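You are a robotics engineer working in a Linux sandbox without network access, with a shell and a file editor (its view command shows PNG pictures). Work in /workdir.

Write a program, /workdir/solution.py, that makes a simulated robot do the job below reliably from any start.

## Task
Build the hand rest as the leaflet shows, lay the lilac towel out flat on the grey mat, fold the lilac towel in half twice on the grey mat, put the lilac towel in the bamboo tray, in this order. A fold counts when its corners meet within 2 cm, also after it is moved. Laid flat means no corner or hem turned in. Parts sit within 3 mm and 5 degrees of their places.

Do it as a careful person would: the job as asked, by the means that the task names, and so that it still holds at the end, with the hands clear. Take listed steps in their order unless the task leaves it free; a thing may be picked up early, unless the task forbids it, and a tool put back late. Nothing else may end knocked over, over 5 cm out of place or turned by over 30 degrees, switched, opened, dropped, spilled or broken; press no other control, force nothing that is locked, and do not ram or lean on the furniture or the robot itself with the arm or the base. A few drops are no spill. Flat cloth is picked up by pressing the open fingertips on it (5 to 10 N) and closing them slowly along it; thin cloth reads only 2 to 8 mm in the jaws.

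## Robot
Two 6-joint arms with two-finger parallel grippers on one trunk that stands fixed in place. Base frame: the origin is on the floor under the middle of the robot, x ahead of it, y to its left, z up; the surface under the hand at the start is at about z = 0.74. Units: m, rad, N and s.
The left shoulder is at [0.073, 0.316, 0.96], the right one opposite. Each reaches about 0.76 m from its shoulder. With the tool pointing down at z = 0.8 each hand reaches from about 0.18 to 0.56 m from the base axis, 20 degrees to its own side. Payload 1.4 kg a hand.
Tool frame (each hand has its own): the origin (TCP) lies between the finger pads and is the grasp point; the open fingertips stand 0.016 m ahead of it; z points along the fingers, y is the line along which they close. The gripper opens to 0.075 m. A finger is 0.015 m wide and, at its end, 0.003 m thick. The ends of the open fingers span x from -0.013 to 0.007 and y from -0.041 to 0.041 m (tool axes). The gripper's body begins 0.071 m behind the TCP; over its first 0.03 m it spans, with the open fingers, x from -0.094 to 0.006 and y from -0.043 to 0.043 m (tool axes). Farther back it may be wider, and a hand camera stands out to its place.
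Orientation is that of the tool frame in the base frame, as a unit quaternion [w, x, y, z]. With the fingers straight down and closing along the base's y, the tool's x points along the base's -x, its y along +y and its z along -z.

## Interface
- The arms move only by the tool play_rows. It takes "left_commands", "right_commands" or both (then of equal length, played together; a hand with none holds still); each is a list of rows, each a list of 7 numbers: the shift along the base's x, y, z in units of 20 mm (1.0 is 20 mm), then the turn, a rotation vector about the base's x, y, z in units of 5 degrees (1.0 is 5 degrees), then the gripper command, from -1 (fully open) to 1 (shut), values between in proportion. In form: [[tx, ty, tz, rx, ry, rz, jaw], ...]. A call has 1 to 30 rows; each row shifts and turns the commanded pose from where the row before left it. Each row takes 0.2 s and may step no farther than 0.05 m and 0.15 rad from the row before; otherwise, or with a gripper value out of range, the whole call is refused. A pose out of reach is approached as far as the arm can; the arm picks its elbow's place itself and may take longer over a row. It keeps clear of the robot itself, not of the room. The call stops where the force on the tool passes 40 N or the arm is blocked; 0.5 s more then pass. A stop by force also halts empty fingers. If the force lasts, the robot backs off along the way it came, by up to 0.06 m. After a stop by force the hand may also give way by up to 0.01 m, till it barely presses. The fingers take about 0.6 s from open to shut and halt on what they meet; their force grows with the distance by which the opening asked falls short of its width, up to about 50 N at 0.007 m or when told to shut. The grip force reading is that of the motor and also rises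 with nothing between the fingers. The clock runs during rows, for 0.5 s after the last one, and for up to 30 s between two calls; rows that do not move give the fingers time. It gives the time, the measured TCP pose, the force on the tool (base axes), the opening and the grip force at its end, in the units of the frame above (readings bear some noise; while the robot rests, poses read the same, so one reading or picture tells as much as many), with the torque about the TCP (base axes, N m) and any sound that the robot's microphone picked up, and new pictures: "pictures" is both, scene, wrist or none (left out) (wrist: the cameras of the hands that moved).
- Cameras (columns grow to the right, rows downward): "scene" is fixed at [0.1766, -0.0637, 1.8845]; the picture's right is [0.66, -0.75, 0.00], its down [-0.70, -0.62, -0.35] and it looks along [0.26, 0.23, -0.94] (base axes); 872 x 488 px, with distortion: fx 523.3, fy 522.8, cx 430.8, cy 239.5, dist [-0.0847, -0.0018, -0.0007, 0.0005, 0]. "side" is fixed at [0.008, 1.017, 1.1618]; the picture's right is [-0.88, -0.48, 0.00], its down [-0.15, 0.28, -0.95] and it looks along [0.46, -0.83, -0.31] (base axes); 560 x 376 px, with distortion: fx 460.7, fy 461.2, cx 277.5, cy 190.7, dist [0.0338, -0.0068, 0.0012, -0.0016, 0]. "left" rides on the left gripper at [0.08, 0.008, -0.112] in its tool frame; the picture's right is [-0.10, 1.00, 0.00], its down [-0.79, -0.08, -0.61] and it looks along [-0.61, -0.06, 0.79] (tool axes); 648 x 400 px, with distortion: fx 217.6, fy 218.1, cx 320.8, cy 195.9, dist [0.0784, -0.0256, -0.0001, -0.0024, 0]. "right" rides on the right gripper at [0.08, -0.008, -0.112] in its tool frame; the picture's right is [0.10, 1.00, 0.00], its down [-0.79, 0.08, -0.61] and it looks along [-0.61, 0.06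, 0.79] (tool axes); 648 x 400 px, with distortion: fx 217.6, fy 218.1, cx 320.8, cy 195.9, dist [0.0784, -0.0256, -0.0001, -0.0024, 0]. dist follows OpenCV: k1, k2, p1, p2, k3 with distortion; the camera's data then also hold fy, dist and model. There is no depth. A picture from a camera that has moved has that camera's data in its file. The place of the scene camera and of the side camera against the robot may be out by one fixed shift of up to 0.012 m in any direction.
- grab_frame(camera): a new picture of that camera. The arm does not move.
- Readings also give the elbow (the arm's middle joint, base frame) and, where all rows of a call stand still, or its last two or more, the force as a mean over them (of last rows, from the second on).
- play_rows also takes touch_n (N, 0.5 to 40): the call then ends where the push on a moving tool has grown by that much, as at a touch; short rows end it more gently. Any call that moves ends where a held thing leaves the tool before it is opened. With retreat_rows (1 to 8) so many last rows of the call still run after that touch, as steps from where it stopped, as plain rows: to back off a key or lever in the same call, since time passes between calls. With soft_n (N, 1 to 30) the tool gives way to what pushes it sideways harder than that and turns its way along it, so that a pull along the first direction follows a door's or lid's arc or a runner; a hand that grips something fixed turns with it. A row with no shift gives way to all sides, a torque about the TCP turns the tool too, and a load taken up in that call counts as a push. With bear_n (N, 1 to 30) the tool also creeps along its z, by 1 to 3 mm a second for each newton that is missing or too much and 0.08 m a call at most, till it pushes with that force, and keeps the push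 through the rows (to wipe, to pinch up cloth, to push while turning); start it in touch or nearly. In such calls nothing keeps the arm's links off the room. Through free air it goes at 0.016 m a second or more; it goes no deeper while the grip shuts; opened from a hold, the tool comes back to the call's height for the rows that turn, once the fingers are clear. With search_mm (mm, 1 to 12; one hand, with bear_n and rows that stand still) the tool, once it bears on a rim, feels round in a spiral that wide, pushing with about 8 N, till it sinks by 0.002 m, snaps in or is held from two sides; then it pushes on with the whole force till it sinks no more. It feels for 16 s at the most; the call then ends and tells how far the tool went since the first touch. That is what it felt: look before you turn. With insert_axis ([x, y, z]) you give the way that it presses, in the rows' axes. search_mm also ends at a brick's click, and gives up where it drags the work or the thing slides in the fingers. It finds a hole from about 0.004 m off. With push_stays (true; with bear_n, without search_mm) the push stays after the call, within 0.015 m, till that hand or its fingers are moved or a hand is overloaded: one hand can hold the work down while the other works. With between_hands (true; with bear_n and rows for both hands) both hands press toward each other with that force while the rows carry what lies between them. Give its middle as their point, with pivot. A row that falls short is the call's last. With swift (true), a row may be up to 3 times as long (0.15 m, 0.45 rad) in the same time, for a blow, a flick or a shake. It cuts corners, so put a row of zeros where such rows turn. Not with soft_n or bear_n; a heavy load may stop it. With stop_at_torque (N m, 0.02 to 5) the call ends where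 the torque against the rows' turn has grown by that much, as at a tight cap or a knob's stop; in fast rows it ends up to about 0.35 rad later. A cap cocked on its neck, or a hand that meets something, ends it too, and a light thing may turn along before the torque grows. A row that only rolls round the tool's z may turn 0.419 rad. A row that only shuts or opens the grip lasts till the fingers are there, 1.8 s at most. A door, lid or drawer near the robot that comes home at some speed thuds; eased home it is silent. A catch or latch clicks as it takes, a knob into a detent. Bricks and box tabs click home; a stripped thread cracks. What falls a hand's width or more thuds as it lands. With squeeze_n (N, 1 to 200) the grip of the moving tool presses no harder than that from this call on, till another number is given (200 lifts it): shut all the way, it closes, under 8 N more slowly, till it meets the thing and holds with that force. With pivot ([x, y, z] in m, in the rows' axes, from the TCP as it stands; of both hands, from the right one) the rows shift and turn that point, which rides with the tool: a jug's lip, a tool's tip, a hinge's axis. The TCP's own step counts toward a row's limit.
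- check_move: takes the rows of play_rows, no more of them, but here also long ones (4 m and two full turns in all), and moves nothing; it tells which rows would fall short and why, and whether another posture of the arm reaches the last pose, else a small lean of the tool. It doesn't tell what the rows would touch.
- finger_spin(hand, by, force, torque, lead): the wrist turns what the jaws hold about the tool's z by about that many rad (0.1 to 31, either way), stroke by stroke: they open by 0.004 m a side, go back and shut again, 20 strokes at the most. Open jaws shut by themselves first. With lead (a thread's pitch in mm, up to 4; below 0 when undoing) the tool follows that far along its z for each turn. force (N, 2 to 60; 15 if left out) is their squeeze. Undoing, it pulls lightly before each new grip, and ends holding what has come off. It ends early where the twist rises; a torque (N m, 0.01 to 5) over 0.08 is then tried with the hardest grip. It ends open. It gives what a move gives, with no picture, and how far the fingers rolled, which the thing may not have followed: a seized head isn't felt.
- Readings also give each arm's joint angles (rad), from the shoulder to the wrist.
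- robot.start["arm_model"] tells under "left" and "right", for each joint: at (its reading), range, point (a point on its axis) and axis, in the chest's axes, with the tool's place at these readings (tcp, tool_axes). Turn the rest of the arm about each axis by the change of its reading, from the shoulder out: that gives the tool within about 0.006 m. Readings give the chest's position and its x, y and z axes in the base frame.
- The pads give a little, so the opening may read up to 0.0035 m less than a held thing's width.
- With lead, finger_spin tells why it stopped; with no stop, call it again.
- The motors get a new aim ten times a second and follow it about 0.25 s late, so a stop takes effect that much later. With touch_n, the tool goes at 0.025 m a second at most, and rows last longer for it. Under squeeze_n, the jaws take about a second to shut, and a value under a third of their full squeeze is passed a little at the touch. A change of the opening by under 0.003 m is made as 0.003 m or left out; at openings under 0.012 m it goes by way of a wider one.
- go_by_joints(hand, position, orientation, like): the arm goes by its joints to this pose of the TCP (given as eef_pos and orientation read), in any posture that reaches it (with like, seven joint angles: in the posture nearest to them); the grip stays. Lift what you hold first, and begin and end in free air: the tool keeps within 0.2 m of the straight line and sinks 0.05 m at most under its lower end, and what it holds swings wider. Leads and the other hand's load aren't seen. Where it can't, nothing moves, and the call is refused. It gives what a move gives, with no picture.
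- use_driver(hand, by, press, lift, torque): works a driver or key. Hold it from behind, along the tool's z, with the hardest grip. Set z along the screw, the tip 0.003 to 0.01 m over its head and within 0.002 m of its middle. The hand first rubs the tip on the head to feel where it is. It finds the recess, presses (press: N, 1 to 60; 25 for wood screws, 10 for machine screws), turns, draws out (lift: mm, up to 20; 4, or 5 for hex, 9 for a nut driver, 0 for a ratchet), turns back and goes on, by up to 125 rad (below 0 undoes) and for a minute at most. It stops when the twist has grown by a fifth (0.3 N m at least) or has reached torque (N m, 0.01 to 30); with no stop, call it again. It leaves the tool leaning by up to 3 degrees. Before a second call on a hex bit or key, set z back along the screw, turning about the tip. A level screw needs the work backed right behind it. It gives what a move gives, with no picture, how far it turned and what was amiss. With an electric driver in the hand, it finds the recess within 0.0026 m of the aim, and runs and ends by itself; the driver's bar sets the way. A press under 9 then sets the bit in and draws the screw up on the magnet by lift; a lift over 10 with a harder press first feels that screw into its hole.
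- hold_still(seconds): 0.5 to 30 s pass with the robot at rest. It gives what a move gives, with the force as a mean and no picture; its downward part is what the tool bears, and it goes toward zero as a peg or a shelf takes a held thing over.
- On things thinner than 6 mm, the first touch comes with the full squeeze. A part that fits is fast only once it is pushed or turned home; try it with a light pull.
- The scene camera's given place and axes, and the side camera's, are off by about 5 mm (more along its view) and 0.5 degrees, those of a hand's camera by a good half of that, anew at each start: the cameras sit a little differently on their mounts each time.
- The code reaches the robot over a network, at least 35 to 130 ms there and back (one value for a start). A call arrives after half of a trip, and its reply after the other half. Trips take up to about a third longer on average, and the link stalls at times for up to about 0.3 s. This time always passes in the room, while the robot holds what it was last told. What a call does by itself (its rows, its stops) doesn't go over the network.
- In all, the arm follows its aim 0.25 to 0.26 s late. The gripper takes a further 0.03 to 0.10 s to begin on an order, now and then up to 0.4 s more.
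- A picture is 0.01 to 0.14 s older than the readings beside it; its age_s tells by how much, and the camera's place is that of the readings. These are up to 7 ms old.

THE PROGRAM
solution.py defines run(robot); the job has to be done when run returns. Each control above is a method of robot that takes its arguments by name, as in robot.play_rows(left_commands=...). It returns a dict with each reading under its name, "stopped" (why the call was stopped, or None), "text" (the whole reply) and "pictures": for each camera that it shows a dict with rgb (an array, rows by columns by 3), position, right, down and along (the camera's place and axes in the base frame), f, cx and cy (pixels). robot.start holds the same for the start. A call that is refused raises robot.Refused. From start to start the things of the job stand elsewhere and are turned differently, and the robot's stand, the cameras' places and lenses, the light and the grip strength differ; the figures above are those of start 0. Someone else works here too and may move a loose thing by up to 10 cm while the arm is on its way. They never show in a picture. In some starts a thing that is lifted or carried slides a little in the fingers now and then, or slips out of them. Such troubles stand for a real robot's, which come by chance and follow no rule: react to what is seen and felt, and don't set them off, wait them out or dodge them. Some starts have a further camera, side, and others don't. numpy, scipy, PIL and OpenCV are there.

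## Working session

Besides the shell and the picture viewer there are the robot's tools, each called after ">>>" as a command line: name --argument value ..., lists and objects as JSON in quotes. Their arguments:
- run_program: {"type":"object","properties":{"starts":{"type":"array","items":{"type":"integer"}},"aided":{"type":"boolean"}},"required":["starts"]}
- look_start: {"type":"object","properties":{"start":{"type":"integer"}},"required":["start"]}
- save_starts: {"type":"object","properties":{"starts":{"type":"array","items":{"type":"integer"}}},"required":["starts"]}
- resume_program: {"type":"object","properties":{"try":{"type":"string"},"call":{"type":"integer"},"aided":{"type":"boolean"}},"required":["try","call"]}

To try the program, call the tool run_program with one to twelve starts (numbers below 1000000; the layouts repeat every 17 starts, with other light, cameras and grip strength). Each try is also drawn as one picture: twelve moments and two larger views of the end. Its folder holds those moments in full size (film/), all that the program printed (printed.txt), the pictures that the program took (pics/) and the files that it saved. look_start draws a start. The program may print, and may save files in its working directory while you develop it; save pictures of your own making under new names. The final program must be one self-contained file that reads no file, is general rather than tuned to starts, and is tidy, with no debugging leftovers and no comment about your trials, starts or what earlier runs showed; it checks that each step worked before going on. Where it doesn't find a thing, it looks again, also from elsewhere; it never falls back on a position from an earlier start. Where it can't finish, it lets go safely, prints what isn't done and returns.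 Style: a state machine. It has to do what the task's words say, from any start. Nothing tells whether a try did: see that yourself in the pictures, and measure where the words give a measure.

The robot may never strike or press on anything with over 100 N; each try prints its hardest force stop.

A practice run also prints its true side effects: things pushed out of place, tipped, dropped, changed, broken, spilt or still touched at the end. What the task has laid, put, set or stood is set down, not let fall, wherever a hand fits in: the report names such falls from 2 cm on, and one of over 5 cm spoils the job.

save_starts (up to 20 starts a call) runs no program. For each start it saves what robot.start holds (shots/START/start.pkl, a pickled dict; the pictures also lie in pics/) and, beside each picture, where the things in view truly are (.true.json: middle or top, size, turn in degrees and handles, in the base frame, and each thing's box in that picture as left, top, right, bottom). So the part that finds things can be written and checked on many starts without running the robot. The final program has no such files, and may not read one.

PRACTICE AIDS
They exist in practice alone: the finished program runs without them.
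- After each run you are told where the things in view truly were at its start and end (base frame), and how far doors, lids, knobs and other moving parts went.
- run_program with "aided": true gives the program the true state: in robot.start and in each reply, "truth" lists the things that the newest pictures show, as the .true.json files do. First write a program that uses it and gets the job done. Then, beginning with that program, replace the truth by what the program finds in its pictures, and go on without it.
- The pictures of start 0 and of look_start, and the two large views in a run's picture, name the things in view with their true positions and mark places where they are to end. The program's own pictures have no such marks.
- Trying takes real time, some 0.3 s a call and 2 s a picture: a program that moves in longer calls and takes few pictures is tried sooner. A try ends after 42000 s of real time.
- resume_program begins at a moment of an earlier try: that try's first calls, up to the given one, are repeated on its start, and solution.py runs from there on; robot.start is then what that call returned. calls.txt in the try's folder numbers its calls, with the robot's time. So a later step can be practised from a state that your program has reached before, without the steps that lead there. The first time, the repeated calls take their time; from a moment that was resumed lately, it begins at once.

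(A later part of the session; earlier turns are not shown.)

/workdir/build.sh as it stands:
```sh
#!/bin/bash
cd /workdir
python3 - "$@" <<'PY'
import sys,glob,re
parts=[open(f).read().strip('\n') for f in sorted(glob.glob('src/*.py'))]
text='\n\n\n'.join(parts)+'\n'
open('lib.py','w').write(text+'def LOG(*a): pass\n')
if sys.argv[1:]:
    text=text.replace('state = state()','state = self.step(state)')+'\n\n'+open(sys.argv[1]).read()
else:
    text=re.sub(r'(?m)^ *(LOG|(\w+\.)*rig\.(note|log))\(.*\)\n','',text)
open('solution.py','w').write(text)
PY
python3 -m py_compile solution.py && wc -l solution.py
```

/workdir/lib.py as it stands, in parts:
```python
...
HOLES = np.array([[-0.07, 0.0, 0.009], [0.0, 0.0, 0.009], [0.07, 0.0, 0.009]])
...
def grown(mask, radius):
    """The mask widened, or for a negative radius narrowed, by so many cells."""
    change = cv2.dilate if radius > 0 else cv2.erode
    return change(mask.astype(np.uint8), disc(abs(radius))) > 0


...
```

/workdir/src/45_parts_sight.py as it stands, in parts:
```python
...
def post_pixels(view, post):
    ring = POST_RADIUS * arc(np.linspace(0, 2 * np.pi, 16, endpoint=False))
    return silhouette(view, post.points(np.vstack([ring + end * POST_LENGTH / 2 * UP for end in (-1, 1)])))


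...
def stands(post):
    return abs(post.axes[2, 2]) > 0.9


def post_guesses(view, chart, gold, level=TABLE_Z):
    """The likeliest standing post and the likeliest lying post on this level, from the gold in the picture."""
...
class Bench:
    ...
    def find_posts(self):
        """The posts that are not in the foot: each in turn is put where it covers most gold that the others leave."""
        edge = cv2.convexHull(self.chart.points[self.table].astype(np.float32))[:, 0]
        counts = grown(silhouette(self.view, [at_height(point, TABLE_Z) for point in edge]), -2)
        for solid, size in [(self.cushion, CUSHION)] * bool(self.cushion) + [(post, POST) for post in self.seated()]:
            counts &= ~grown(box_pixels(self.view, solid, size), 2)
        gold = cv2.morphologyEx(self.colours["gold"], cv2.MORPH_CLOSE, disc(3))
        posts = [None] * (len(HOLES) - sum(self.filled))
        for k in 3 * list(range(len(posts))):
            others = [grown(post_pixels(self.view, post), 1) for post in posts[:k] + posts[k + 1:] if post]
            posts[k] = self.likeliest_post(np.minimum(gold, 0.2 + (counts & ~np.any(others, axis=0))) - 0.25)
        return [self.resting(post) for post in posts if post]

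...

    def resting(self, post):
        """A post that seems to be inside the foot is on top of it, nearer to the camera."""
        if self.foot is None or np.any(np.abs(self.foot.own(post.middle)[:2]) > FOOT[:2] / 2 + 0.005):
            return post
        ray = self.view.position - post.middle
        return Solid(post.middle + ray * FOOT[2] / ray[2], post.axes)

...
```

View /workdir/my/a.png

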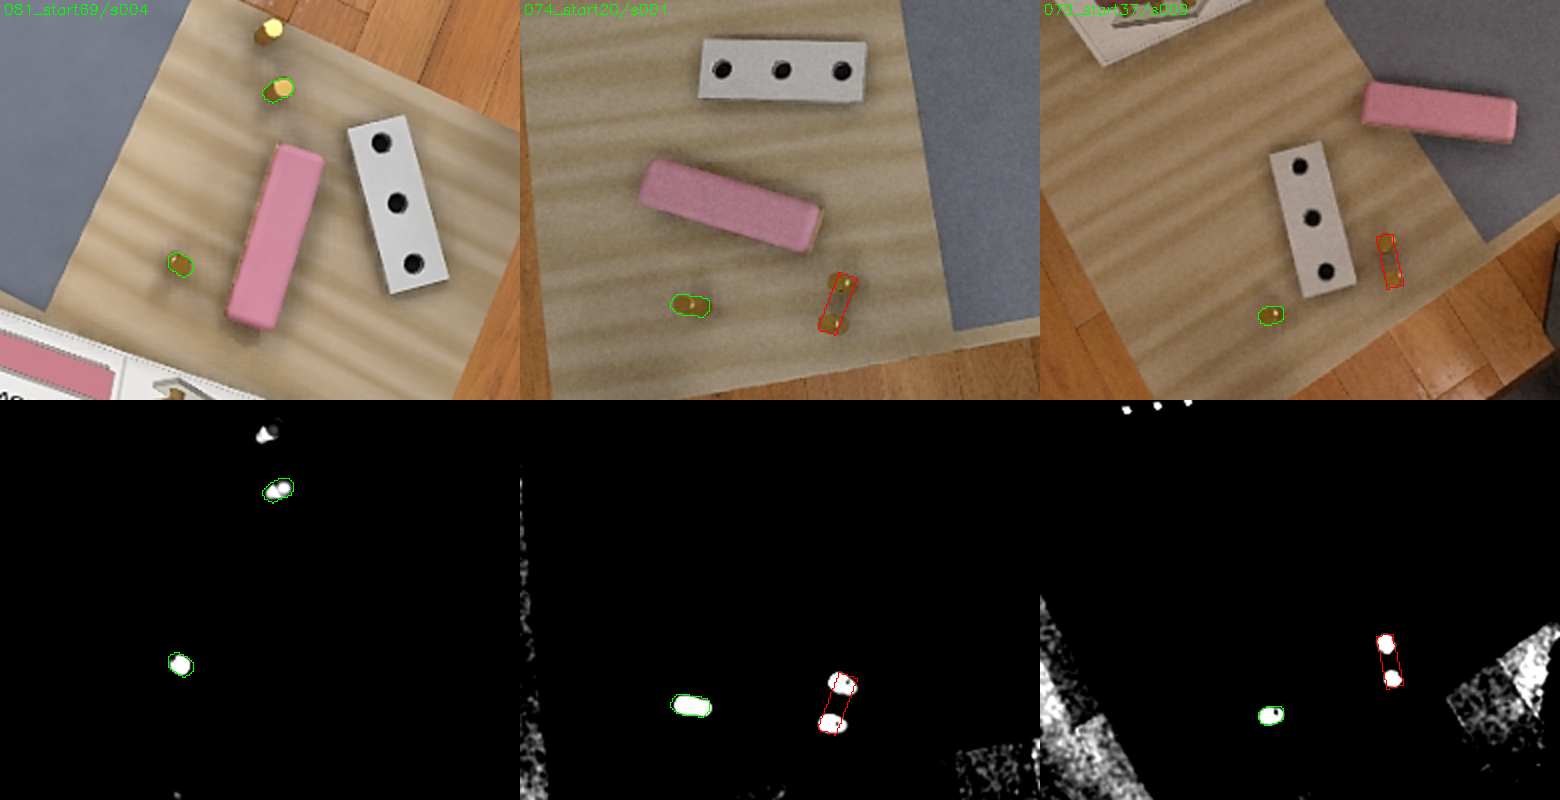

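```bash
cd /workdir && python3 - <<'E'
f='src/45_parts_sight.py'
s=open(f).read()
a=s.index('        for k in 3 * list(range(len(posts))):'); b=s.index('    def resting(self, post):')
s=s[:a]+'''        for may_lie, k in itertools.product((False, True, True), range(len(posts))):
            others = [grown(post_pixels(self.view, post), 1) for post in posts[:k] + posts[k + 1:] if post]
            gain = np.minimum(gold, 0.2 + (counts & ~np.any(others, axis=0))) - 0.25
            posts[k] = self.likeliest_post(gain, may_lie)
        return [self.resting(post) for post in posts if post]

    def likeliest_post(self, gain, may_lie):
        """In doubt a post is as a hand's camera has shown it, and else it stands."""
        guesses = [*post_guesses(self.view, self.chart, gain), *self.close_looks]
        masks = [post_pixels(self.view, post) for post in guesses]
        scores = [trust * (gain[mask].sum() + np.maximum(gain, 0)[grown(mask, 1) & ~mask].sum())
                  for mask, trust in zip(masks, [1.0, 0.85 * may_lie] + [1.4] * len(self.close_looks))]
        return guesses[np.argmax(scores)] if max(scores) > 0 else None

'''+s[b:]
open(f,'w').write(s)
E
./build.sh; cd dev; python3 t_un.py; time python3 t_posts.py | tail -40
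```

```text
2428 solution.py
[0.496 0.159 0.741 0.001]
053 [0.561 0.377 0.749] [0.393 0.515 0.76 ] [False, False, False] [(array([0.322, 0.578]), np.True_), (array([0.406, 0.437]), np.True_), (array([0.331, 0.398]), np.True_)]
076 [0.561 0.377 0.749] [0.42  0.249 0.76 ] [False, False, False] [(array([0.337, 0.359]), np.False_), (array([0.322, 0.578]), np.True_), (array([0.412, 0.395]), np.False_)]
097 [0.423 0.532 0.749] [0.42  0.249 0.76 ] [False, False, False] [(array([0.337, 0.359]), np.False_), (array([0.322, 0.578]), np.True_), (array([0.412, 0.395]), np.False_)]
123 [0.423 0.532 0.749] [0.42  0.249 0.76 ] [False, False, False] [(array([0.337, 0.359]), np.False_), (array([0.322, 0.578]), np.True_), (array([0.412, 0.41 ]), np.True_)]
148 [0.423 0.532 0.749] [0.42  0.249 0.76 ] [False, False, False] [(array([0.322, 0.578]), np.True_), (array([0.412, 0.41 ]), np.True_), (array([0.439, 0.332]), np.True_)]
153 [0.423 0.532 0.749] [0.42  0.249 0.76 ] [False, False, False] [(array([0.322, 0.578]), np.True_), (array([0.412, 0.41 ]), np.True_), (array([0.439, 0.332]), np.True_)]
615 Counter({(True, 'ok'): 1050, (False, 'ok'): 37, (False, 'miss'): 12, (False, 'wrong'): 2, (True, 'miss'): 1})
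True [1.787 3.564 5.213 6.494]
False [2.612 2.612 3.566 4.103]
048_start10/s009 [(False, 'wrong')] 0
048_start10/s013 [(False, 'miss')] -1
048_start10/s015 [(False, 'miss')] -1
048_start10/s019 [(False, 'miss')] -1
048_start10/s021 [(False, 'miss')] -1
048_start10/s025 [(False, 'miss')] -1
048_start10/s027 [(False, 'miss')] -1
048_start10/s029 [(False, 'miss')] -1
048_start10/s031 [(False, 'miss')] -1
048_start10/s033 [(False, 'miss')] -1
048_start10/s035 [(False, 'miss')] -1
048_start10/s037 [(False, 'miss')] -1
048_start10/s039 [(False, 'miss')] -1
082_start92/s010 [(True, 'miss'), (False, 'wrong')] 0
real	5m27.921s
user	10m13.354s
sys	0m5.968s
```

```bash
cd /workdir/dev && python3 t_posts2.py 082_start92/s010 048_start10/s013 2>/dev/null; cat ../runs/087_start105/printed.txt
```

```text
[array([0.305, 0.417, 0.772]), array([0.525, 0.309, 0.78 ])] [array([0.266, 0.319, 0.751])] [array([0.257, 0.321, 0.772]), array([0.284, 0.324, 0.772])]
[array([0.295, 0.211, 0.772]), array([0.284, 0.3  , 0.772])] [array([0.557, 0.259, 0.779])] [array([0.283, 0.303, 0.772]), array([0.295, 0.21 , 0.772])]
place foot: the foot is not in the hand
fit post: the foot is not where it was
fit post: the foot is not where it was
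unfold towel: the towel could not be pinched
Not done: the towel does not lie in the tray with its corners within 2 cm
```

View /workdir/my/a.png

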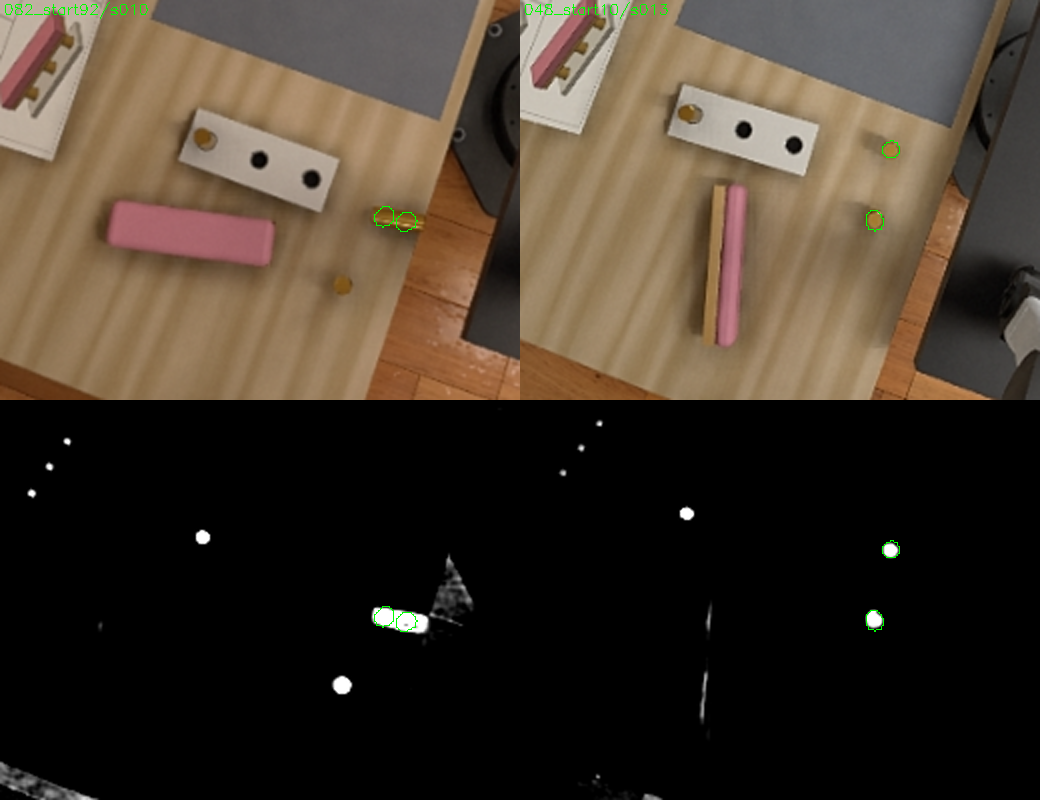

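```bash
cd /workdir && cat src/60_towel.py src/65_towel_steps.py
```

```text
# ---------------------------------------------------------------------------------------------
# Pinching cloth
# ---------------------------------------------------------------------------------------------

# The inner fingertip stands on the cloth at the point; the outer one begins a width away, lower by the step.
# Where inward is zero, both close evenly on the point.
Pinch = collections.namedtuple("Pinch", "cost hand point inward width step yaw tilt")

PINCH_DEPTHS = (0.024, 0.030, 0.036)
PRESS = 7.0


def pinch_pose(pinch, opening, height=0.0):
    lean = turn(np.arcsin(min(0.74, pinch.step / (opening + 0.003))) * np.cross(pinch.inward, UP))
    return tip_pose(pinch.point + height * UP - lean @ pinch.inward * opening / 2,
                    lean @ tool_axes(pinch.yaw, pinch.tilt))


def shut_to(pinch):
    """The opening down to which the fingers slide along the table before they grip."""
    return 0.005 + 0.6 * pinch.step


def key_poses(pinch):
    return [pinch_pose(pinch, *at) for at in ((pinch.width, 0.0), (shut_to(pinch), 0.0), (pinch.width, 0.05))]


def is_reached(pinch):
    return all(pinch.hand.reaches(*pose) for pose in key_poses(pinch))


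def is_clear(pinch, boxes):
    return all(clearance(pose.points(hand_shape(pinch.width)), boxes) > 0.006 for pose in key_poses(pinch))


def plan_pinch(hand, edge, boxes, depth=PINCH_DEPTHS[0], step=0.002, askew=0.6, cost=lambda pinch: 0.0):
    """The best way to stand one finger so deep inside an edge or corner and the other just outside, or None."""
    point, width = at_height(edge.tip + depth * edge.inward, MAT_Z + step), depth + 0.008 + step / 2
    radial, pinches = azimuth(hand.side, point), []
    for half, off in itertools.product((-1, 1), np.linspace(-askew, askew, 1 + 2 * round(askew / 0.075))):
        inward = turn(off * UP) @ edge.inward
        roll = wrap(heading(inward) + half * np.pi / 2 - radial)
        for tilt in np.arange(0, 0.7, 0.05) if abs(roll) < 1.95 else []:
            awkward = tilt + 1.5 * abs(off) + 0.05 * abs(roll)
            pinch = Pinch(awkward, hand, point, inward, width, step, radial + roll, tilt)
            if is_reached(pinch):
                if is_clear(pinch, boxes):
                    pinches.append(pinch._replace(cost=pinch.cost + cost(pinch)))
                break
    return min(pinches, key=lambda pinch: pinch.cost, default=None)


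def stand_over(rig, places, height=0.1):
    """Takes each open hand to where its camera looks down on a point, with the given yaw."""
    routes = {}
    for hand, (point, yaw) in places.items():
        hand.opening = OPEN
        tips = at_height(point, MAT_Z + height)
        tips -= 0.1 * np.clip(hand.least_tilt(tips, tool_axes(yaw)), 0.0, 0.6) * bearing(azimuth(hand.side, tips))
        pose = hand.route([tips], [tool_axes(yaw)])[0]
        is_near = norm((hand.fingertips - point)[:2]) < 0.33 and hand.position[2] < TRAVEL_Z + 0.02
        routes[hand.side] = [pose] if is_near else hand.way_to(*pose)
    if rig.follow(routes):
        raise Trouble("a hand did not get over the towel")


def closing_rows(pinch):
    """Rows that slide the outer fingertip along the table up to the inner one, ever more slowly."""
    openings = shut_to(pinch) + (min(pinch.width, pinch.hand.width) - shut_to(pinch)) * np.linspace(1, 0, 11) ** 1.4
    poses = [pinch.hand.read_for(*pinch_pose(pinch, opening)) for opening in openings]
    return [row_for(after[0] - before[0], turn_between(before[1], after[1]), opening)
            for before, after, opening in zip(poses, poses[1:], openings[1:])]


def pinch_up(rig, pinches, least=0.001, squeeze=200):
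    """Presses the inner fingertips on the cloth, slides the outer ones slowly up to them, grips and lifts a little.

    Jaws that read less than the least have not got enough cloth, and open again."""
    for pinch in pinches:
        pinch.hand.opening = pinch.width
    if rig.follow({p.hand.side: [pinch_pose(p, p.width, 0.045), pinch_pose(p, p.width, 0.02)] for p in pinches}):
        raise Trouble("a hand did not get down to the towel")
    for pinch in pinches:
        pinch.hand.move(*pinch_pose(pinch, pinch.width, MAT_Z + pinch.step - 0.014 - pinch.point[2]), touch_n=4)
    LOG("touch", *[p.hand.fingertips for p in pinches])
    rig.play({p.hand.side: [row_for(0 * X, 0 * X, p.width)] * 2 for p in pinches}, bear_n=PRESS, squeeze_n=squeeze)
    LOG("bear", *[p.hand.fingertips for p in pinches])
    for _ in range(3):
        stopped = rig.play({p.hand.side: closing_rows(p) for p in pinches}, bear_n=PRESS)
        if "left the tool" not in (stopped or "") or min(p.hand.width for p in pinches) < 0.016:
            break
    for pinch in pinches:
        pinch.hand.opening = 0.0
    rig.play({p.hand.side: [row_for(0 * X, 0 * X, 0.0)] * 2 for p in pinches})
    LOG("shut", *[p.hand.fingertips for p in pinches])
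    rig.follow({p.hand.side: [p.hand.pose.raised(0.015)] for p in pinches}, speed=0.05)
    rig.note("pinched")
    for pinch in pinches:
        if pinch.hand.width < least:
            pinch.hand.move(*pinch.hand.pose.raised(-0.01))
            let_go(rig, {pinch.hand: -pinch.inward})


def carry(rig, ways, speed=0.15):
    """Moves the fingertips of each hand through its points, with its orientations there, and checks the hold.

    The last leg is a call of its own, which takes up what the soft joints have left over."""
    routes = {hand: hand.route(*way) for hand, way in ways.items()}
    for legs in (slice(0, -1), slice(-1, None)):
        stopped = rig.follow({hand.side: route[legs] for hand, route in routes.items()}, speed=speed)
        if "left the tool" in (stopped or "") or not all(hand.holds for hand in ways):
            raise Trouble("the towel slipped out of the fingers")
        if stopped and any(norm(hand.position - route[legs][-1].middle) > 0.025 for hand, route in routes.items()):
            raise Trouble("a hand with the towel was stopped on its way")
    LOG("off", *[hand.fingertips - way[0][-1] for hand, way in ways.items()])


def let_go(rig, outward, sweep=0.0, opening=0.036):
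    """Opens the outer fingers while the inner ones stay, then draws the hands outward by the sweep, and up."""
    for hand in outward:
        hand.opening = opening
    rig.play({hand.side: [row_for(0.004 * away, 0 * X, width) for width in np.linspace(0.012, opening, 4)]
              for hand, away in outward.items()})
    rig.follow({hand.side: [Solid(hand.position + sweep * away + rise * UP, hand.axes) for rise in (0.004, 0.06)]
                for hand, away in outward.items()}, speed=0.12)


def put_cloth_down(rig, middle):
    """Lays whatever cloth the hands still hold down across this place on the mat, and lets go."""
    holding = [hand for hand in rig.hands.values() if hand.holds and hand.fingertips[2] > MAT_Z + 0.05]
    if holding:
        start = np.mean([hand.fingertips for hand in holding], 0)
        shift = at_height(middle - 0.12 * X, MAT_Z + 0.02) - start
        with contextlib.suppress(Trouble):
            carry(rig, {hand: upright(hand, hand.fingertips + np.linspace(0 * X, shift, 7)[1:], tool_yaw(hand.axes))
                        for hand in holding})
    for hand in rig.hands.values():
        if hand.opening == 0.0:
            hand.grip(0.04, rows=3)


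def close_look(hand, corner, z=CLOTH_Z):
    """The corner as the hand's own camera sees it from above."""
    outline = Outline.find(hand.look(), Chart.around(corner.tip, 0.075, 0.001), z)
    if outline is None:
        raise Trouble("the towel is not where it was")
    near = [found for found in outline.corners(0.035)
            if norm(found.tip - corner.tip) < 0.03 and found.inward @ corner.inward > 0.5]
    if not near and corner.score > 0.5:
        raise Trouble("a corner of the towel is not where it was")
    seen = max(near, key=lambda found: found.score * np.exp(-norm(found.tip - corner.tip) / 0.02),
               default=outline.outermost(corner.inward, corner.tip))
    LOG("look", hand.side, seen.tip, seen.tip - corner.tip, seen.score)
    return seen


def plan_corners(corners, boxes, depth=PINCH_DEPTHS[0], earlier=None):
    """A pinch for each hand's corner that keeps it off the other hand and near its earlier yaw; None if none."""
    def cost(pinch):
        camera = pinch.point - 0.11 * bearing(pinch.yaw)
        crowding = sum(5 * max(0.0, 0.22 - norm((camera - corner.tip)[:2]))
                       for hand, corner in corners.items() if hand is not pinch.hand)
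        return crowding + (2.0 * (abs(wrap(pinch.yaw - earlier[pinch.hand].yaw)) > 0.9) if earlier else 0.0)

    pinches = {hand: plan_pinch(hand, corner, boxes, depth, cost=cost) for hand, corner in corners.items()}
    return None if None in pinches.values() else pinches


def take_corners(rig, corners, boxes):
    """Pinches each hand's corner by its tip, a little deeper each time that it misses; gives the pinches."""
    corners, pinches = dict(corners), plan_corners(corners, boxes)
    for depth in PINCH_DEPTHS if pinches else []:
        free = [hand for hand in corners if not hand.holds]
        stand_over(rig, {hand: (pinches[hand].point, pinches[hand].yaw) for hand in free})
        for hand in free:
            corners[hand] = close_look(hand, corners[hand])
        closer = plan_corners(corners, boxes, depth, pinches)
        for hand in free:
            point = at_height(corners[hand].tip + depth * corners[hand].inward, pinches[hand].point[2])
            pinches[hand] = closer[hand] if closer else pinches[hand]._replace(point=point, width=depth + 0.009)
        pinch_up(rig, [pinches[hand] for hand in free])
        if all(hand.holds for hand in corners):
            return pinches
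    raise Trouble("a corner of the towel could not be pinched")


def upright(hand, points, yaws):
    """The points, and orientations with the fingers down at these yaws or as near to them as the arm gets."""
    orientations = []
    for point, yaw in zip(points, np.broadcast_to(yaws, len(points))):
        radial = azimuth(hand.side, point)
        choices = [tool_axes(radial + roll) for roll in np.linspace(np.clip(yaw - radial, -1.8, 1.8), 0.0, 12)]
        reached = (axes for axes in choices if -0.1 < hand.least_tilt(point, axes) < np.inf)
        orientations.append(next(reached, choices[-1]))
    return points, orientations


def arch(start, end, rise):
    """Points from one place over to another; they come down gently, so that cloth stays taut behind the hand."""
    shares = np.array([0.05, 0.15, 0.3, 0.45, 0.6, 0.75, 0.88, 1.0])[:, None]
    heights = np.array([0.3, 0.7, 1.0, 0.95, 0.72, 0.42, 0.18, 0.0])[:, None]
    return start + shares * (end - start) + rise * heights * UP


def hem_yaw(pinch, hem, goal_hem, goal_inward):
    """The yaw that has the pinched corner lying untwisted when its hem and inside point the new ways."""
    tab = bearing(pinch.yaw) * np.sign(bearing(pinch.yaw) @ hem)
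    goal_tab = np.cross(UP, goal_inward) * np.sign(np.cross(UP, goal_inward) @ goal_hem)
    return (pinch.yaw + wrap(heading(goal_hem) - heading(hem))
            + wrap(heading(goal_tab) - heading(goal_hem)) - wrap(heading(tab) - heading(hem)))
# ---------------------------------------------------------------------------------------------
# Spreading, folding and putting away
# ---------------------------------------------------------------------------------------------

# The towel's outline when flat, folded once and folded twice: depth, width, and how far it may be off.
FLAT, HALF, QUARTER = (0.296, 0.296, 0.014), (0.151, 0.302, 0.022), (0.153, 0.155, 0.024)
FOLD_GAP = 0.02

# Where the fingertips end the first fold, from the near corners: ahead and to the left. The right corner is laid a
# little inward, as the upper layer goes round the inside of the second fold and comes out the farther for it.
FOLD_ENDS = {"left": (0.003, -0.007), "right": (0.009, 0.026)}


def spread_middle(mat):
    """Where on the mat the flat towel is best reached by both hands."""
    return placed([np.clip(0.43 - mat[0], -0.035, -0.005), np.clip(-0.02 - mat[1], -0.022, 0.008), 0.0], mat)


def off_arm(point, hand, place):
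    """How far a point is, seen from above, from the arm whose hand is at the place."""
    arm, point = (place - SHOULDER[hand.side])[:2], (point - SHOULDER[hand.side])[:2]
    return norm(point - np.clip(point @ arm / (arm @ arm), 0, 1) * arm)


def best_hem(rig, towel, boxes, freshness):
    """The two corners, one for each hand, that most likely have one hem between them: score, corners and length."""
    pairs, best = [], (0.0, None, 0.0)
    for first, second in itertools.permutations(towel.tips(), 2):
        right, left = sorted((first, second), key=lambda corner: corner.tip[1])
        length, across = towel.between(first, second), left.tip - right.tip
        room = min(off_arm(left.tip, rig.right, right.tip), off_arm(right.tip, rig.left, left.tip))
        if 0.24 < length < 0.36 and room > 0.2 and across[1] > 0.3 * norm(across):
            score = first.score * second.score * freshness(first, second) / (1 + ((length - 0.28) / 0.04) ** 2)
            pairs.append((score, {rig.left: left, rig.right: right}, length))
    for score, corners, length in sorted(pairs, key=lambda pair: -pair[0]):
        pinches = score > best[0] and plan_corners(corners, boxes)
        if pinches:
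            score /= 1 + sum(pinch.cost for pinch in pinches.values()) / 2
            best = max(best, (score, corners, length), key=lambda pair: pair[0])
    return best


def hang_and_lay(rig, corners, length, boxes, middle):
    """Lifts the towel by two corners till it hangs free, and lays it down toward the robot round the middle."""
    pinches = take_corners(rig, corners, boxes)
    left, right = rig.left.fingertips, rig.right.fingertips
    start = np.r_[(left + right) / 2 + 0.04 * UP, heading(left - right), norm(left - right)]
    span, near = np.clip(length + 0.015, 0.27, TOWEL) - 0.028, middle[0] - TOWEL / 2 + 0.014
    top = np.array([near + TOWEL + 0.05, middle[1], MAT_Z + TOWEL + 0.025, np.pi / 2, span])
    low = np.array([near + 0.03, middle[1], MAT_Z + 0.03, np.pi / 2, span])
    rise = np.linspace(start, top, 8)
    rise[:, 2] = start[2] + (top[2] - start[2]) * np.sin(np.linspace(0, np.pi / 2, 8))
    way = np.vstack([rise, np.linspace(top, low, 9)[1:], low - [0.03, 0, 0.025, 0, 0]])
    up, down, outward = {}, {}, {}
    for hand, pinch in pinches.items():
        sign = SIGN[hand.side]
        points = np.array([step[:3] + sign * step[4] / 2 * bearing(step[3]) for step in way])
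        outward[hand] = unit(sign * Y - X)
        last = hem_yaw(pinch, sign * unit(right - left), -sign * Y, -outward[hand])
        hanging = last + sign * np.pi / 4
        yaws = np.r_[np.linspace(pinch.yaw, hanging, 8), np.linspace(hanging, last, 9)]
        yaws = sign * np.minimum(sign * yaws, max(0.7, sign * pinch.yaw))
        up[hand], down[hand] = upright(hand, points[:8], yaws[:8]), upright(hand, points[8:], yaws[8:])
    carry(rig, up, speed=0.18)
    rig.note("hang")
    carry(rig, down)
    rig.note("laid")
    let_go(rig, outward, 0.014)


def runway(hand, mat, boxes):
    """The two ends of the stretch, from before the tray across the mat, along which a hand pulls the towel open."""
    start = placed([-0.09, -0.48, 0.0], mat)
    direction = unit(placed([0.02, 0.0, 0.0], mat) - start)
    within = [point for point in start + np.arange(0, 0.69, 0.015)[:, None] * direction
              if hand.least_tilt(point, tool_axes(azimuth(hand.side, point))) < 0.75]
    clear = [point for point in within if clearance(point[None] + 0.02 * UP, boxes) > 0.07]
    if len(clear) < 2:
        raise Trouble("there is no room to pull the towel open")
    return clear[0], clear[-1]


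def best_lead(hand, towel, goal, boxes, freshness):
    """The corner by which the hand best pulls the towel to the goal; None if it reaches none."""
    choices = []
    for corner in towel.tips():
        pinch = plan_pinch(hand, corner, boxes)
        leading = 0.6 + 0.4 * unit(corner.tip - towel.middle) @ unit(goal - towel.middle)
        if pinch:
            choices.append((corner.score * freshness(corner) * leading / (1 + pinch.cost), corner))
    return max(choices, key=lambda choice: choice[0], default=(0.0, None))[1]


def take_top_layer(rig, towel, near, boxes):
    """Pinches up a ridge of the uppermost cloth with both fingers, about there and rather with the right hand."""
    pinches = []
    for point, hand in itertools.product(towel.points[::12], rig.hands.values()):
        spot = point + 0.045 * unit(towel.middle - point)
        across = bearing(azimuth(hand.side, spot) + np.pi / 2)
        pinch = plan_pinch(hand, Corner(spot - 0.02 * across, across, np.pi, 0.0, 0), boxes, 0.02, 0.0, 0.0)
        if pinch:
            cost = pinch.cost + 10 * norm(point - near) + 5 * (hand is rig.left)
            pinches.append(pinch._replace(cost=cost, point=pinch.point + 0.025 * UP, inward=0 * X, width=0.04))
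    if not pinches:
        raise Trouble("the towel is out of reach")
    pinch = min(pinches, key=lambda pinch: pinch.cost)
    stand_over(rig, {pinch.hand: (pinch.point, pinch.yaw)})
    pinch_up(rig, [pinch])
    if not pinch.hand.holds:
        raise Trouble("the towel could not be pinched")
    return pinch._replace(inward=unit(at_height(towel.middle - pinch.point, 0.0)))


def pull_open(rig, pinch, start, goal):
    """Pulls the pinched cloth across the table to the goal, so that the rest trails behind it and opens.

    Where the goal is too near for that, the towel is first lifted till it hangs, and taken to the start."""
    hand = pinch.hand
    here, steps = hand.fingertips, np.linspace(0, 1, 9)[:, None]
    if norm(goal - here) < 0.25 or (here - start) @ unit(goal - start) > 0.3 or here[0] > goal[0]:
        top = start + 0.38 * UP
        rise = np.vstack([np.linspace(here, at_height(here, top[2] - 0.1), 4)[1:], top])
        carry(rig, {hand: upright(hand, rise, pinch.yaw)})
        here = start + 0.3 * unit(goal - start)
        points = np.vstack([np.linspace(top, here + 0.06 * UP, 5)[1:-1],
                            np.linspace(here + 0.06 * UP, goal + 0.03 * UP, 5)])
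    else:
        points = here + steps * (goal - here) + (0.03 + 0.04 * np.sin(np.pi * steps)) * UP
    points = np.vstack([points, goal + 0.006 * UP])
    swing = wrap(heading(here - goal) - heading(pinch.inward))
    way = upright(hand, points, pinch.yaw + swing * np.minimum(1, np.linspace(0, 2, len(points))))
    carry(rig, {hand: way})
    rig.note("dragged")
    let_go(rig, {hand: turn((tool_yaw(way[1][-1]) - pinch.yaw) * UP) @ -pinch.inward}, 0.014)


def fold_once(rig, towel, boxes):
    """Folds the far hem onto the near one, with a hand at each corner."""
    near_right, far_right, far_left, near_left = towel.frame_corners()
    targets = {rig.left: near_left, rig.right: near_right}
    stand_over(rig, {hand: (corner.tip + 0.03 * X, SIGN[hand.side] * 0.6) for hand, corner in targets.items()})
    targets = {hand: close_look(hand, corner) for hand, corner in targets.items()}
    across = unit(targets[rig.left].tip - targets[rig.right].tip)
    ways, outward = {}, {}
    for hand, pinch in take_corners(rig, {rig.left: far_left, rig.right: far_right}, boxes).items():
        hem = -SIGN[hand.side] * across
        inward = unit(hem + np.cross(across, UP))
        end = at_height(targets[hand].tip + np.dot(FOLD_ENDS[hand.side], [np.cross(across, UP), across]), MAT_Z + 0.015)
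        turns = np.linspace(hem_yaw(pinch, hem, hem, inward), pinch.yaw, 12)
        has_room = hand is rig.left or end[0] > 0.295
        yaw = next((yaw for yaw in turns if has_room and abs(hand.least_tilt(end, tool_axes(yaw))) < 0.35), pinch.yaw)
        points = arch(hand.fingertips - 0.01 * UP, end, 0.085)
        ways[hand] = upright(hand, points, np.linspace(pinch.yaw, yaw, len(points)))
        outward[hand] = -inward
    carry(rig, ways, speed=0.12)
    rig.note("folded")
    let_go(rig, outward)


def edge_between(first, second):
    """The middle of the edge from one corner anticlockwise to the next."""
    return Corner((first.tip + second.tip) / 2, np.cross(UP, unit(second.tip - first.tip)), np.pi, 1.0, 0)


def look_at_edge(hand, edge, z):
    """The middle of the folded towel's short edge as the hand's own camera sees it."""
    stand_over(hand.rig, {hand: (edge.tip, 0.0)}, 0.14)
    outline = Outline.find(hand.look(), Chart.around(edge.tip, 0.13, 0.001), z)
    seen = outline and outline.edge_near(edge, TOWEL / 2)
    if not seen:
        raise Trouble("an edge of the towel is not where it was")
    LOG("edge", hand.side, seen.tip, seen.tip - edge.tip, seen.inward)
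    return seen


def fold_again(rig, towel, boxes):
    """Folds the right edge of the doubled towel onto its left edge, with one hand at the middle of that edge."""
    near_right, far_right, far_left, near_left = towel.frame_corners()
    edge, target = edge_between(near_right, far_right), edge_between(far_left, near_left)

    def plan(hand, edge, deeper=0.0):
        edge = edge._replace(tip=edge.tip + 0.01 * np.cross(UP, edge.inward))
        return plan_pinch(hand, edge, boxes + [robot_stand()], 0.028 + deeper, 0.005 + deeper / 3, 0.0,
                          lambda pinch: 2 * abs(wrap(pinch.yaw)))

    def cost(hand):
        pinch, end = plan(hand, edge), target.tip + 0.03 * (target.inward + UP)
        return pinch.cost + 1.5 * abs(hand.least_tilt(end, tool_axes(0.0))) if pinch else np.inf

    hand = min(rig.hands.values(), key=cost)
    target = look_at_edge(hand, target, 0.749)
    for deeper in (0.0, 0.005, 0.01):
        seen = look_at_edge(hand, edge, 0.749)
        pinch = plan(hand, seen, deeper)
        if pinch is None:
            raise Trouble("the doubled towel's edge is out of reach")
        pinch_up(rig, [pinch], 0.0036)
        if hand.holds:
            break
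    else:
        raise Trouble("both layers of the doubled towel could not be pinched")
    along, spin = np.cross(UP, target.inward), wrap(heading(-target.inward) - heading(pinch.inward))
    short = 0.016 + 7 * (np.clip(hand.width, 0.0038, 0.005) - 0.0042)
    end = target.tip + short * target.inward + ((hand.fingertips - seen.tip) @ along + 0.003) * along
    end = at_height(end, MAT_Z + 0.025)
    end -= 0.023 * at_height(hand.route([end], [tool_axes(pinch.yaw + spin)])[0].axes[:, 2], 0.0)
    points = arch(hand.fingertips - 0.01 * UP, end, 0.08)
    carry(rig, {hand: (points, [tool_axes(pinch.yaw + spin * share, pinch.tilt * (1 - share))
                                for share in np.linspace(0, 1, len(points))])}, speed=0.12)
    rig.note("folded")
    let_go(rig, {hand: -target.inward})


def take_closed_corner(hand, towel, boxes):
    """Pinches the corner of the folded towel where both folds meet, which holds every layer."""
    corner = towel.frame_corners()[1]._replace(score=0.0)
    for depth, least in ((0.028, 0.0036), (0.034, 0.0036), (0.040, 0.002)):
        pinch = plan_pinch(hand, corner, boxes, depth, 0.012, 0.45)
        if pinch:
            stand_over(hand.rig, {hand: (pinch.point, pinch.yaw)})
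            pinch = plan_pinch(hand, close_look(hand, corner, 0.756), boxes, depth, 0.012, 0.45)
        if pinch:
            pinch_up(hand.rig, [pinch], least)
        if hand.holds:
            return pinch
    raise Trouble("the folded towel's closed corner could not be pinched")


def way_into(tray):
    """Points along the tray's diagonal, from before its near left corner over the rim to its far right one."""
    diagonal = Solid.level(at_height(tray.middle, MAT_Z), tray.yaw - np.pi / 4)
    return diagonal.points(np.array([[-0.21, -0.015, 0.035], [-0.17, -0.012, 0.045], [-0.1, -0.005, 0.055],
                                     [-0.05, 0.0, 0.055], [0.0, 0.0, 0.045], [0.045, 0.002, 0.04],
                                     [0.08, 0.004, 0.03]]))


def put_in_tray(rig, towel, tray, boxes):
    """Draws the folded towel by its closed corner, so that the layers trail evenly, over the rim into the tray."""
    hand = rig.right
    pinch = take_closed_corner(hand, towel, boxes)
    points = way_into(tray)
    points = np.vstack([np.linspace(hand.fingertips + 0.01 * UP, points[0], 4)[:-1], points])
    for part in (points[:6], points[6:]):
        carry(rig, {hand: upright(hand, part, pinch.yaw)}, speed=0.08)
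    rig.note("down")
    let_go(rig, {hand: 0 * X})


def look_from_low(hand, corner):
    """A picture from the open hand just before a corner, leant back so that its camera sees under the layers."""
    hand.opening, yaw = OPEN, heading(corner.ahead) - 0.2
    hand.travel(*hand.route([at_height(corner.top - 0.035 * bearing(yaw), MAT_Z + 0.05)], [tool_axes(yaw, 0.45)])[0])
    return hand.look()
```

```bash
cd /workdir && python3 - <<'E'
f='src/45_parts_sight.py'
s=open(f).read()
a=s.index('        posts = [None] * (len(HOLES) - sum(self.filled))'); b=s.index('    def likeliest_post(')
s=s[:a]+'''
        def gain_beside(posts):
            covered = np.any([grown(post_pixels(self.view, post), 1) for post in posts if post], axis=0)
            return np.minimum(gold, 0.2 + (counts & ~covered)) - 0.25

        def fitted(*rounds):
            posts = [None] * (len(HOLES) - sum(self.filled))
            for may_lie, k in itertools.product(rounds, range(len(posts))):
                posts[k] = self.likeliest_post(gain_beside(posts[:k] + posts[k + 1:]), may_lie)
            return [post for post in posts if post]

        def cost(posts):
            return np.maximum(gain_beside(posts), 0).sum() + 10 * sum(not stands(post) for post in posts)

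        return [self.resting(post) for post in min(fitted(False, True, True), fitted(True, True), key=cost)]

'''+s[b:]
open(f,'w').write(s)
s=open('dev/t_posts.py').read()
s=s.replace("'086_')","'086_','082_start92','083_','085_')")
open('dev/t_posts.py','w').write(s)
E
./build.sh; cd dev; python3 t_un.py; time python3 t_posts.py q | tail -40
```

```text
2437 solution.py
[0.496 0.159 0.741 0.001]
053 [0.561 0.377 0.749] [0.393 0.515 0.76 ] [False, False, False] [(array([0.322, 0.578]), np.True_), (array([0.406, 0.437]), np.True_), (array([0.331, 0.398]), np.True_)]
076 [0.561 0.377 0.749] [0.42  0.249 0.76 ] [False, False, False] [(array([0.337, 0.359]), np.False_), (array([0.322, 0.578]), np.True_), (array([0.412, 0.395]), np.False_)]
097 [0.423 0.532 0.749] [0.42  0.249 0.76 ] [False, False, False] [(array([0.337, 0.359]), np.False_), (array([0.322, 0.578]), np.True_), (array([0.412, 0.395]), np.False_)]
123 [0.423 0.532 0.749] [0.42  0.249 0.76 ] [False, False, False] [(array([0.337, 0.359]), np.False_), (array([0.322, 0.578]), np.True_), (array([0.412, 0.41 ]), np.True_)]
148 [0.423 0.532 0.749] [0.42  0.249 0.76 ] [False, False, False] [(array([0.322, 0.578]), np.True_), (array([0.412, 0.41 ]), np.True_), (array([0.439, 0.332]), np.True_)]
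153 [0.423 0.532 0.749] [0.42  0.249 0.76 ] [False, False, False] [(array([0.322, 0.578]), np.True_), (array([0.412, 0.41 ]), np.True_), (array([0.439, 0.332]), np.True_)]
222 Counter({(True, 'ok'): 386, (False, 'ok'): 37, (True, 'wrong'): 4, (False, 'wrong'): 1})
True [1.786 3.579 5.483 6.494]
False [2.612 2.612 4.103 4.103]
048_start10/s009 [(False, 'wrong')] 0
079_start37/s001 [(True, 'wrong'), (True, 'wrong')] 0
079_start37/s009 [(True, 'wrong'), (True, 'wrong')] 0
real	2m22.182s
user	4m26.296s
sys	0m2.033s
```

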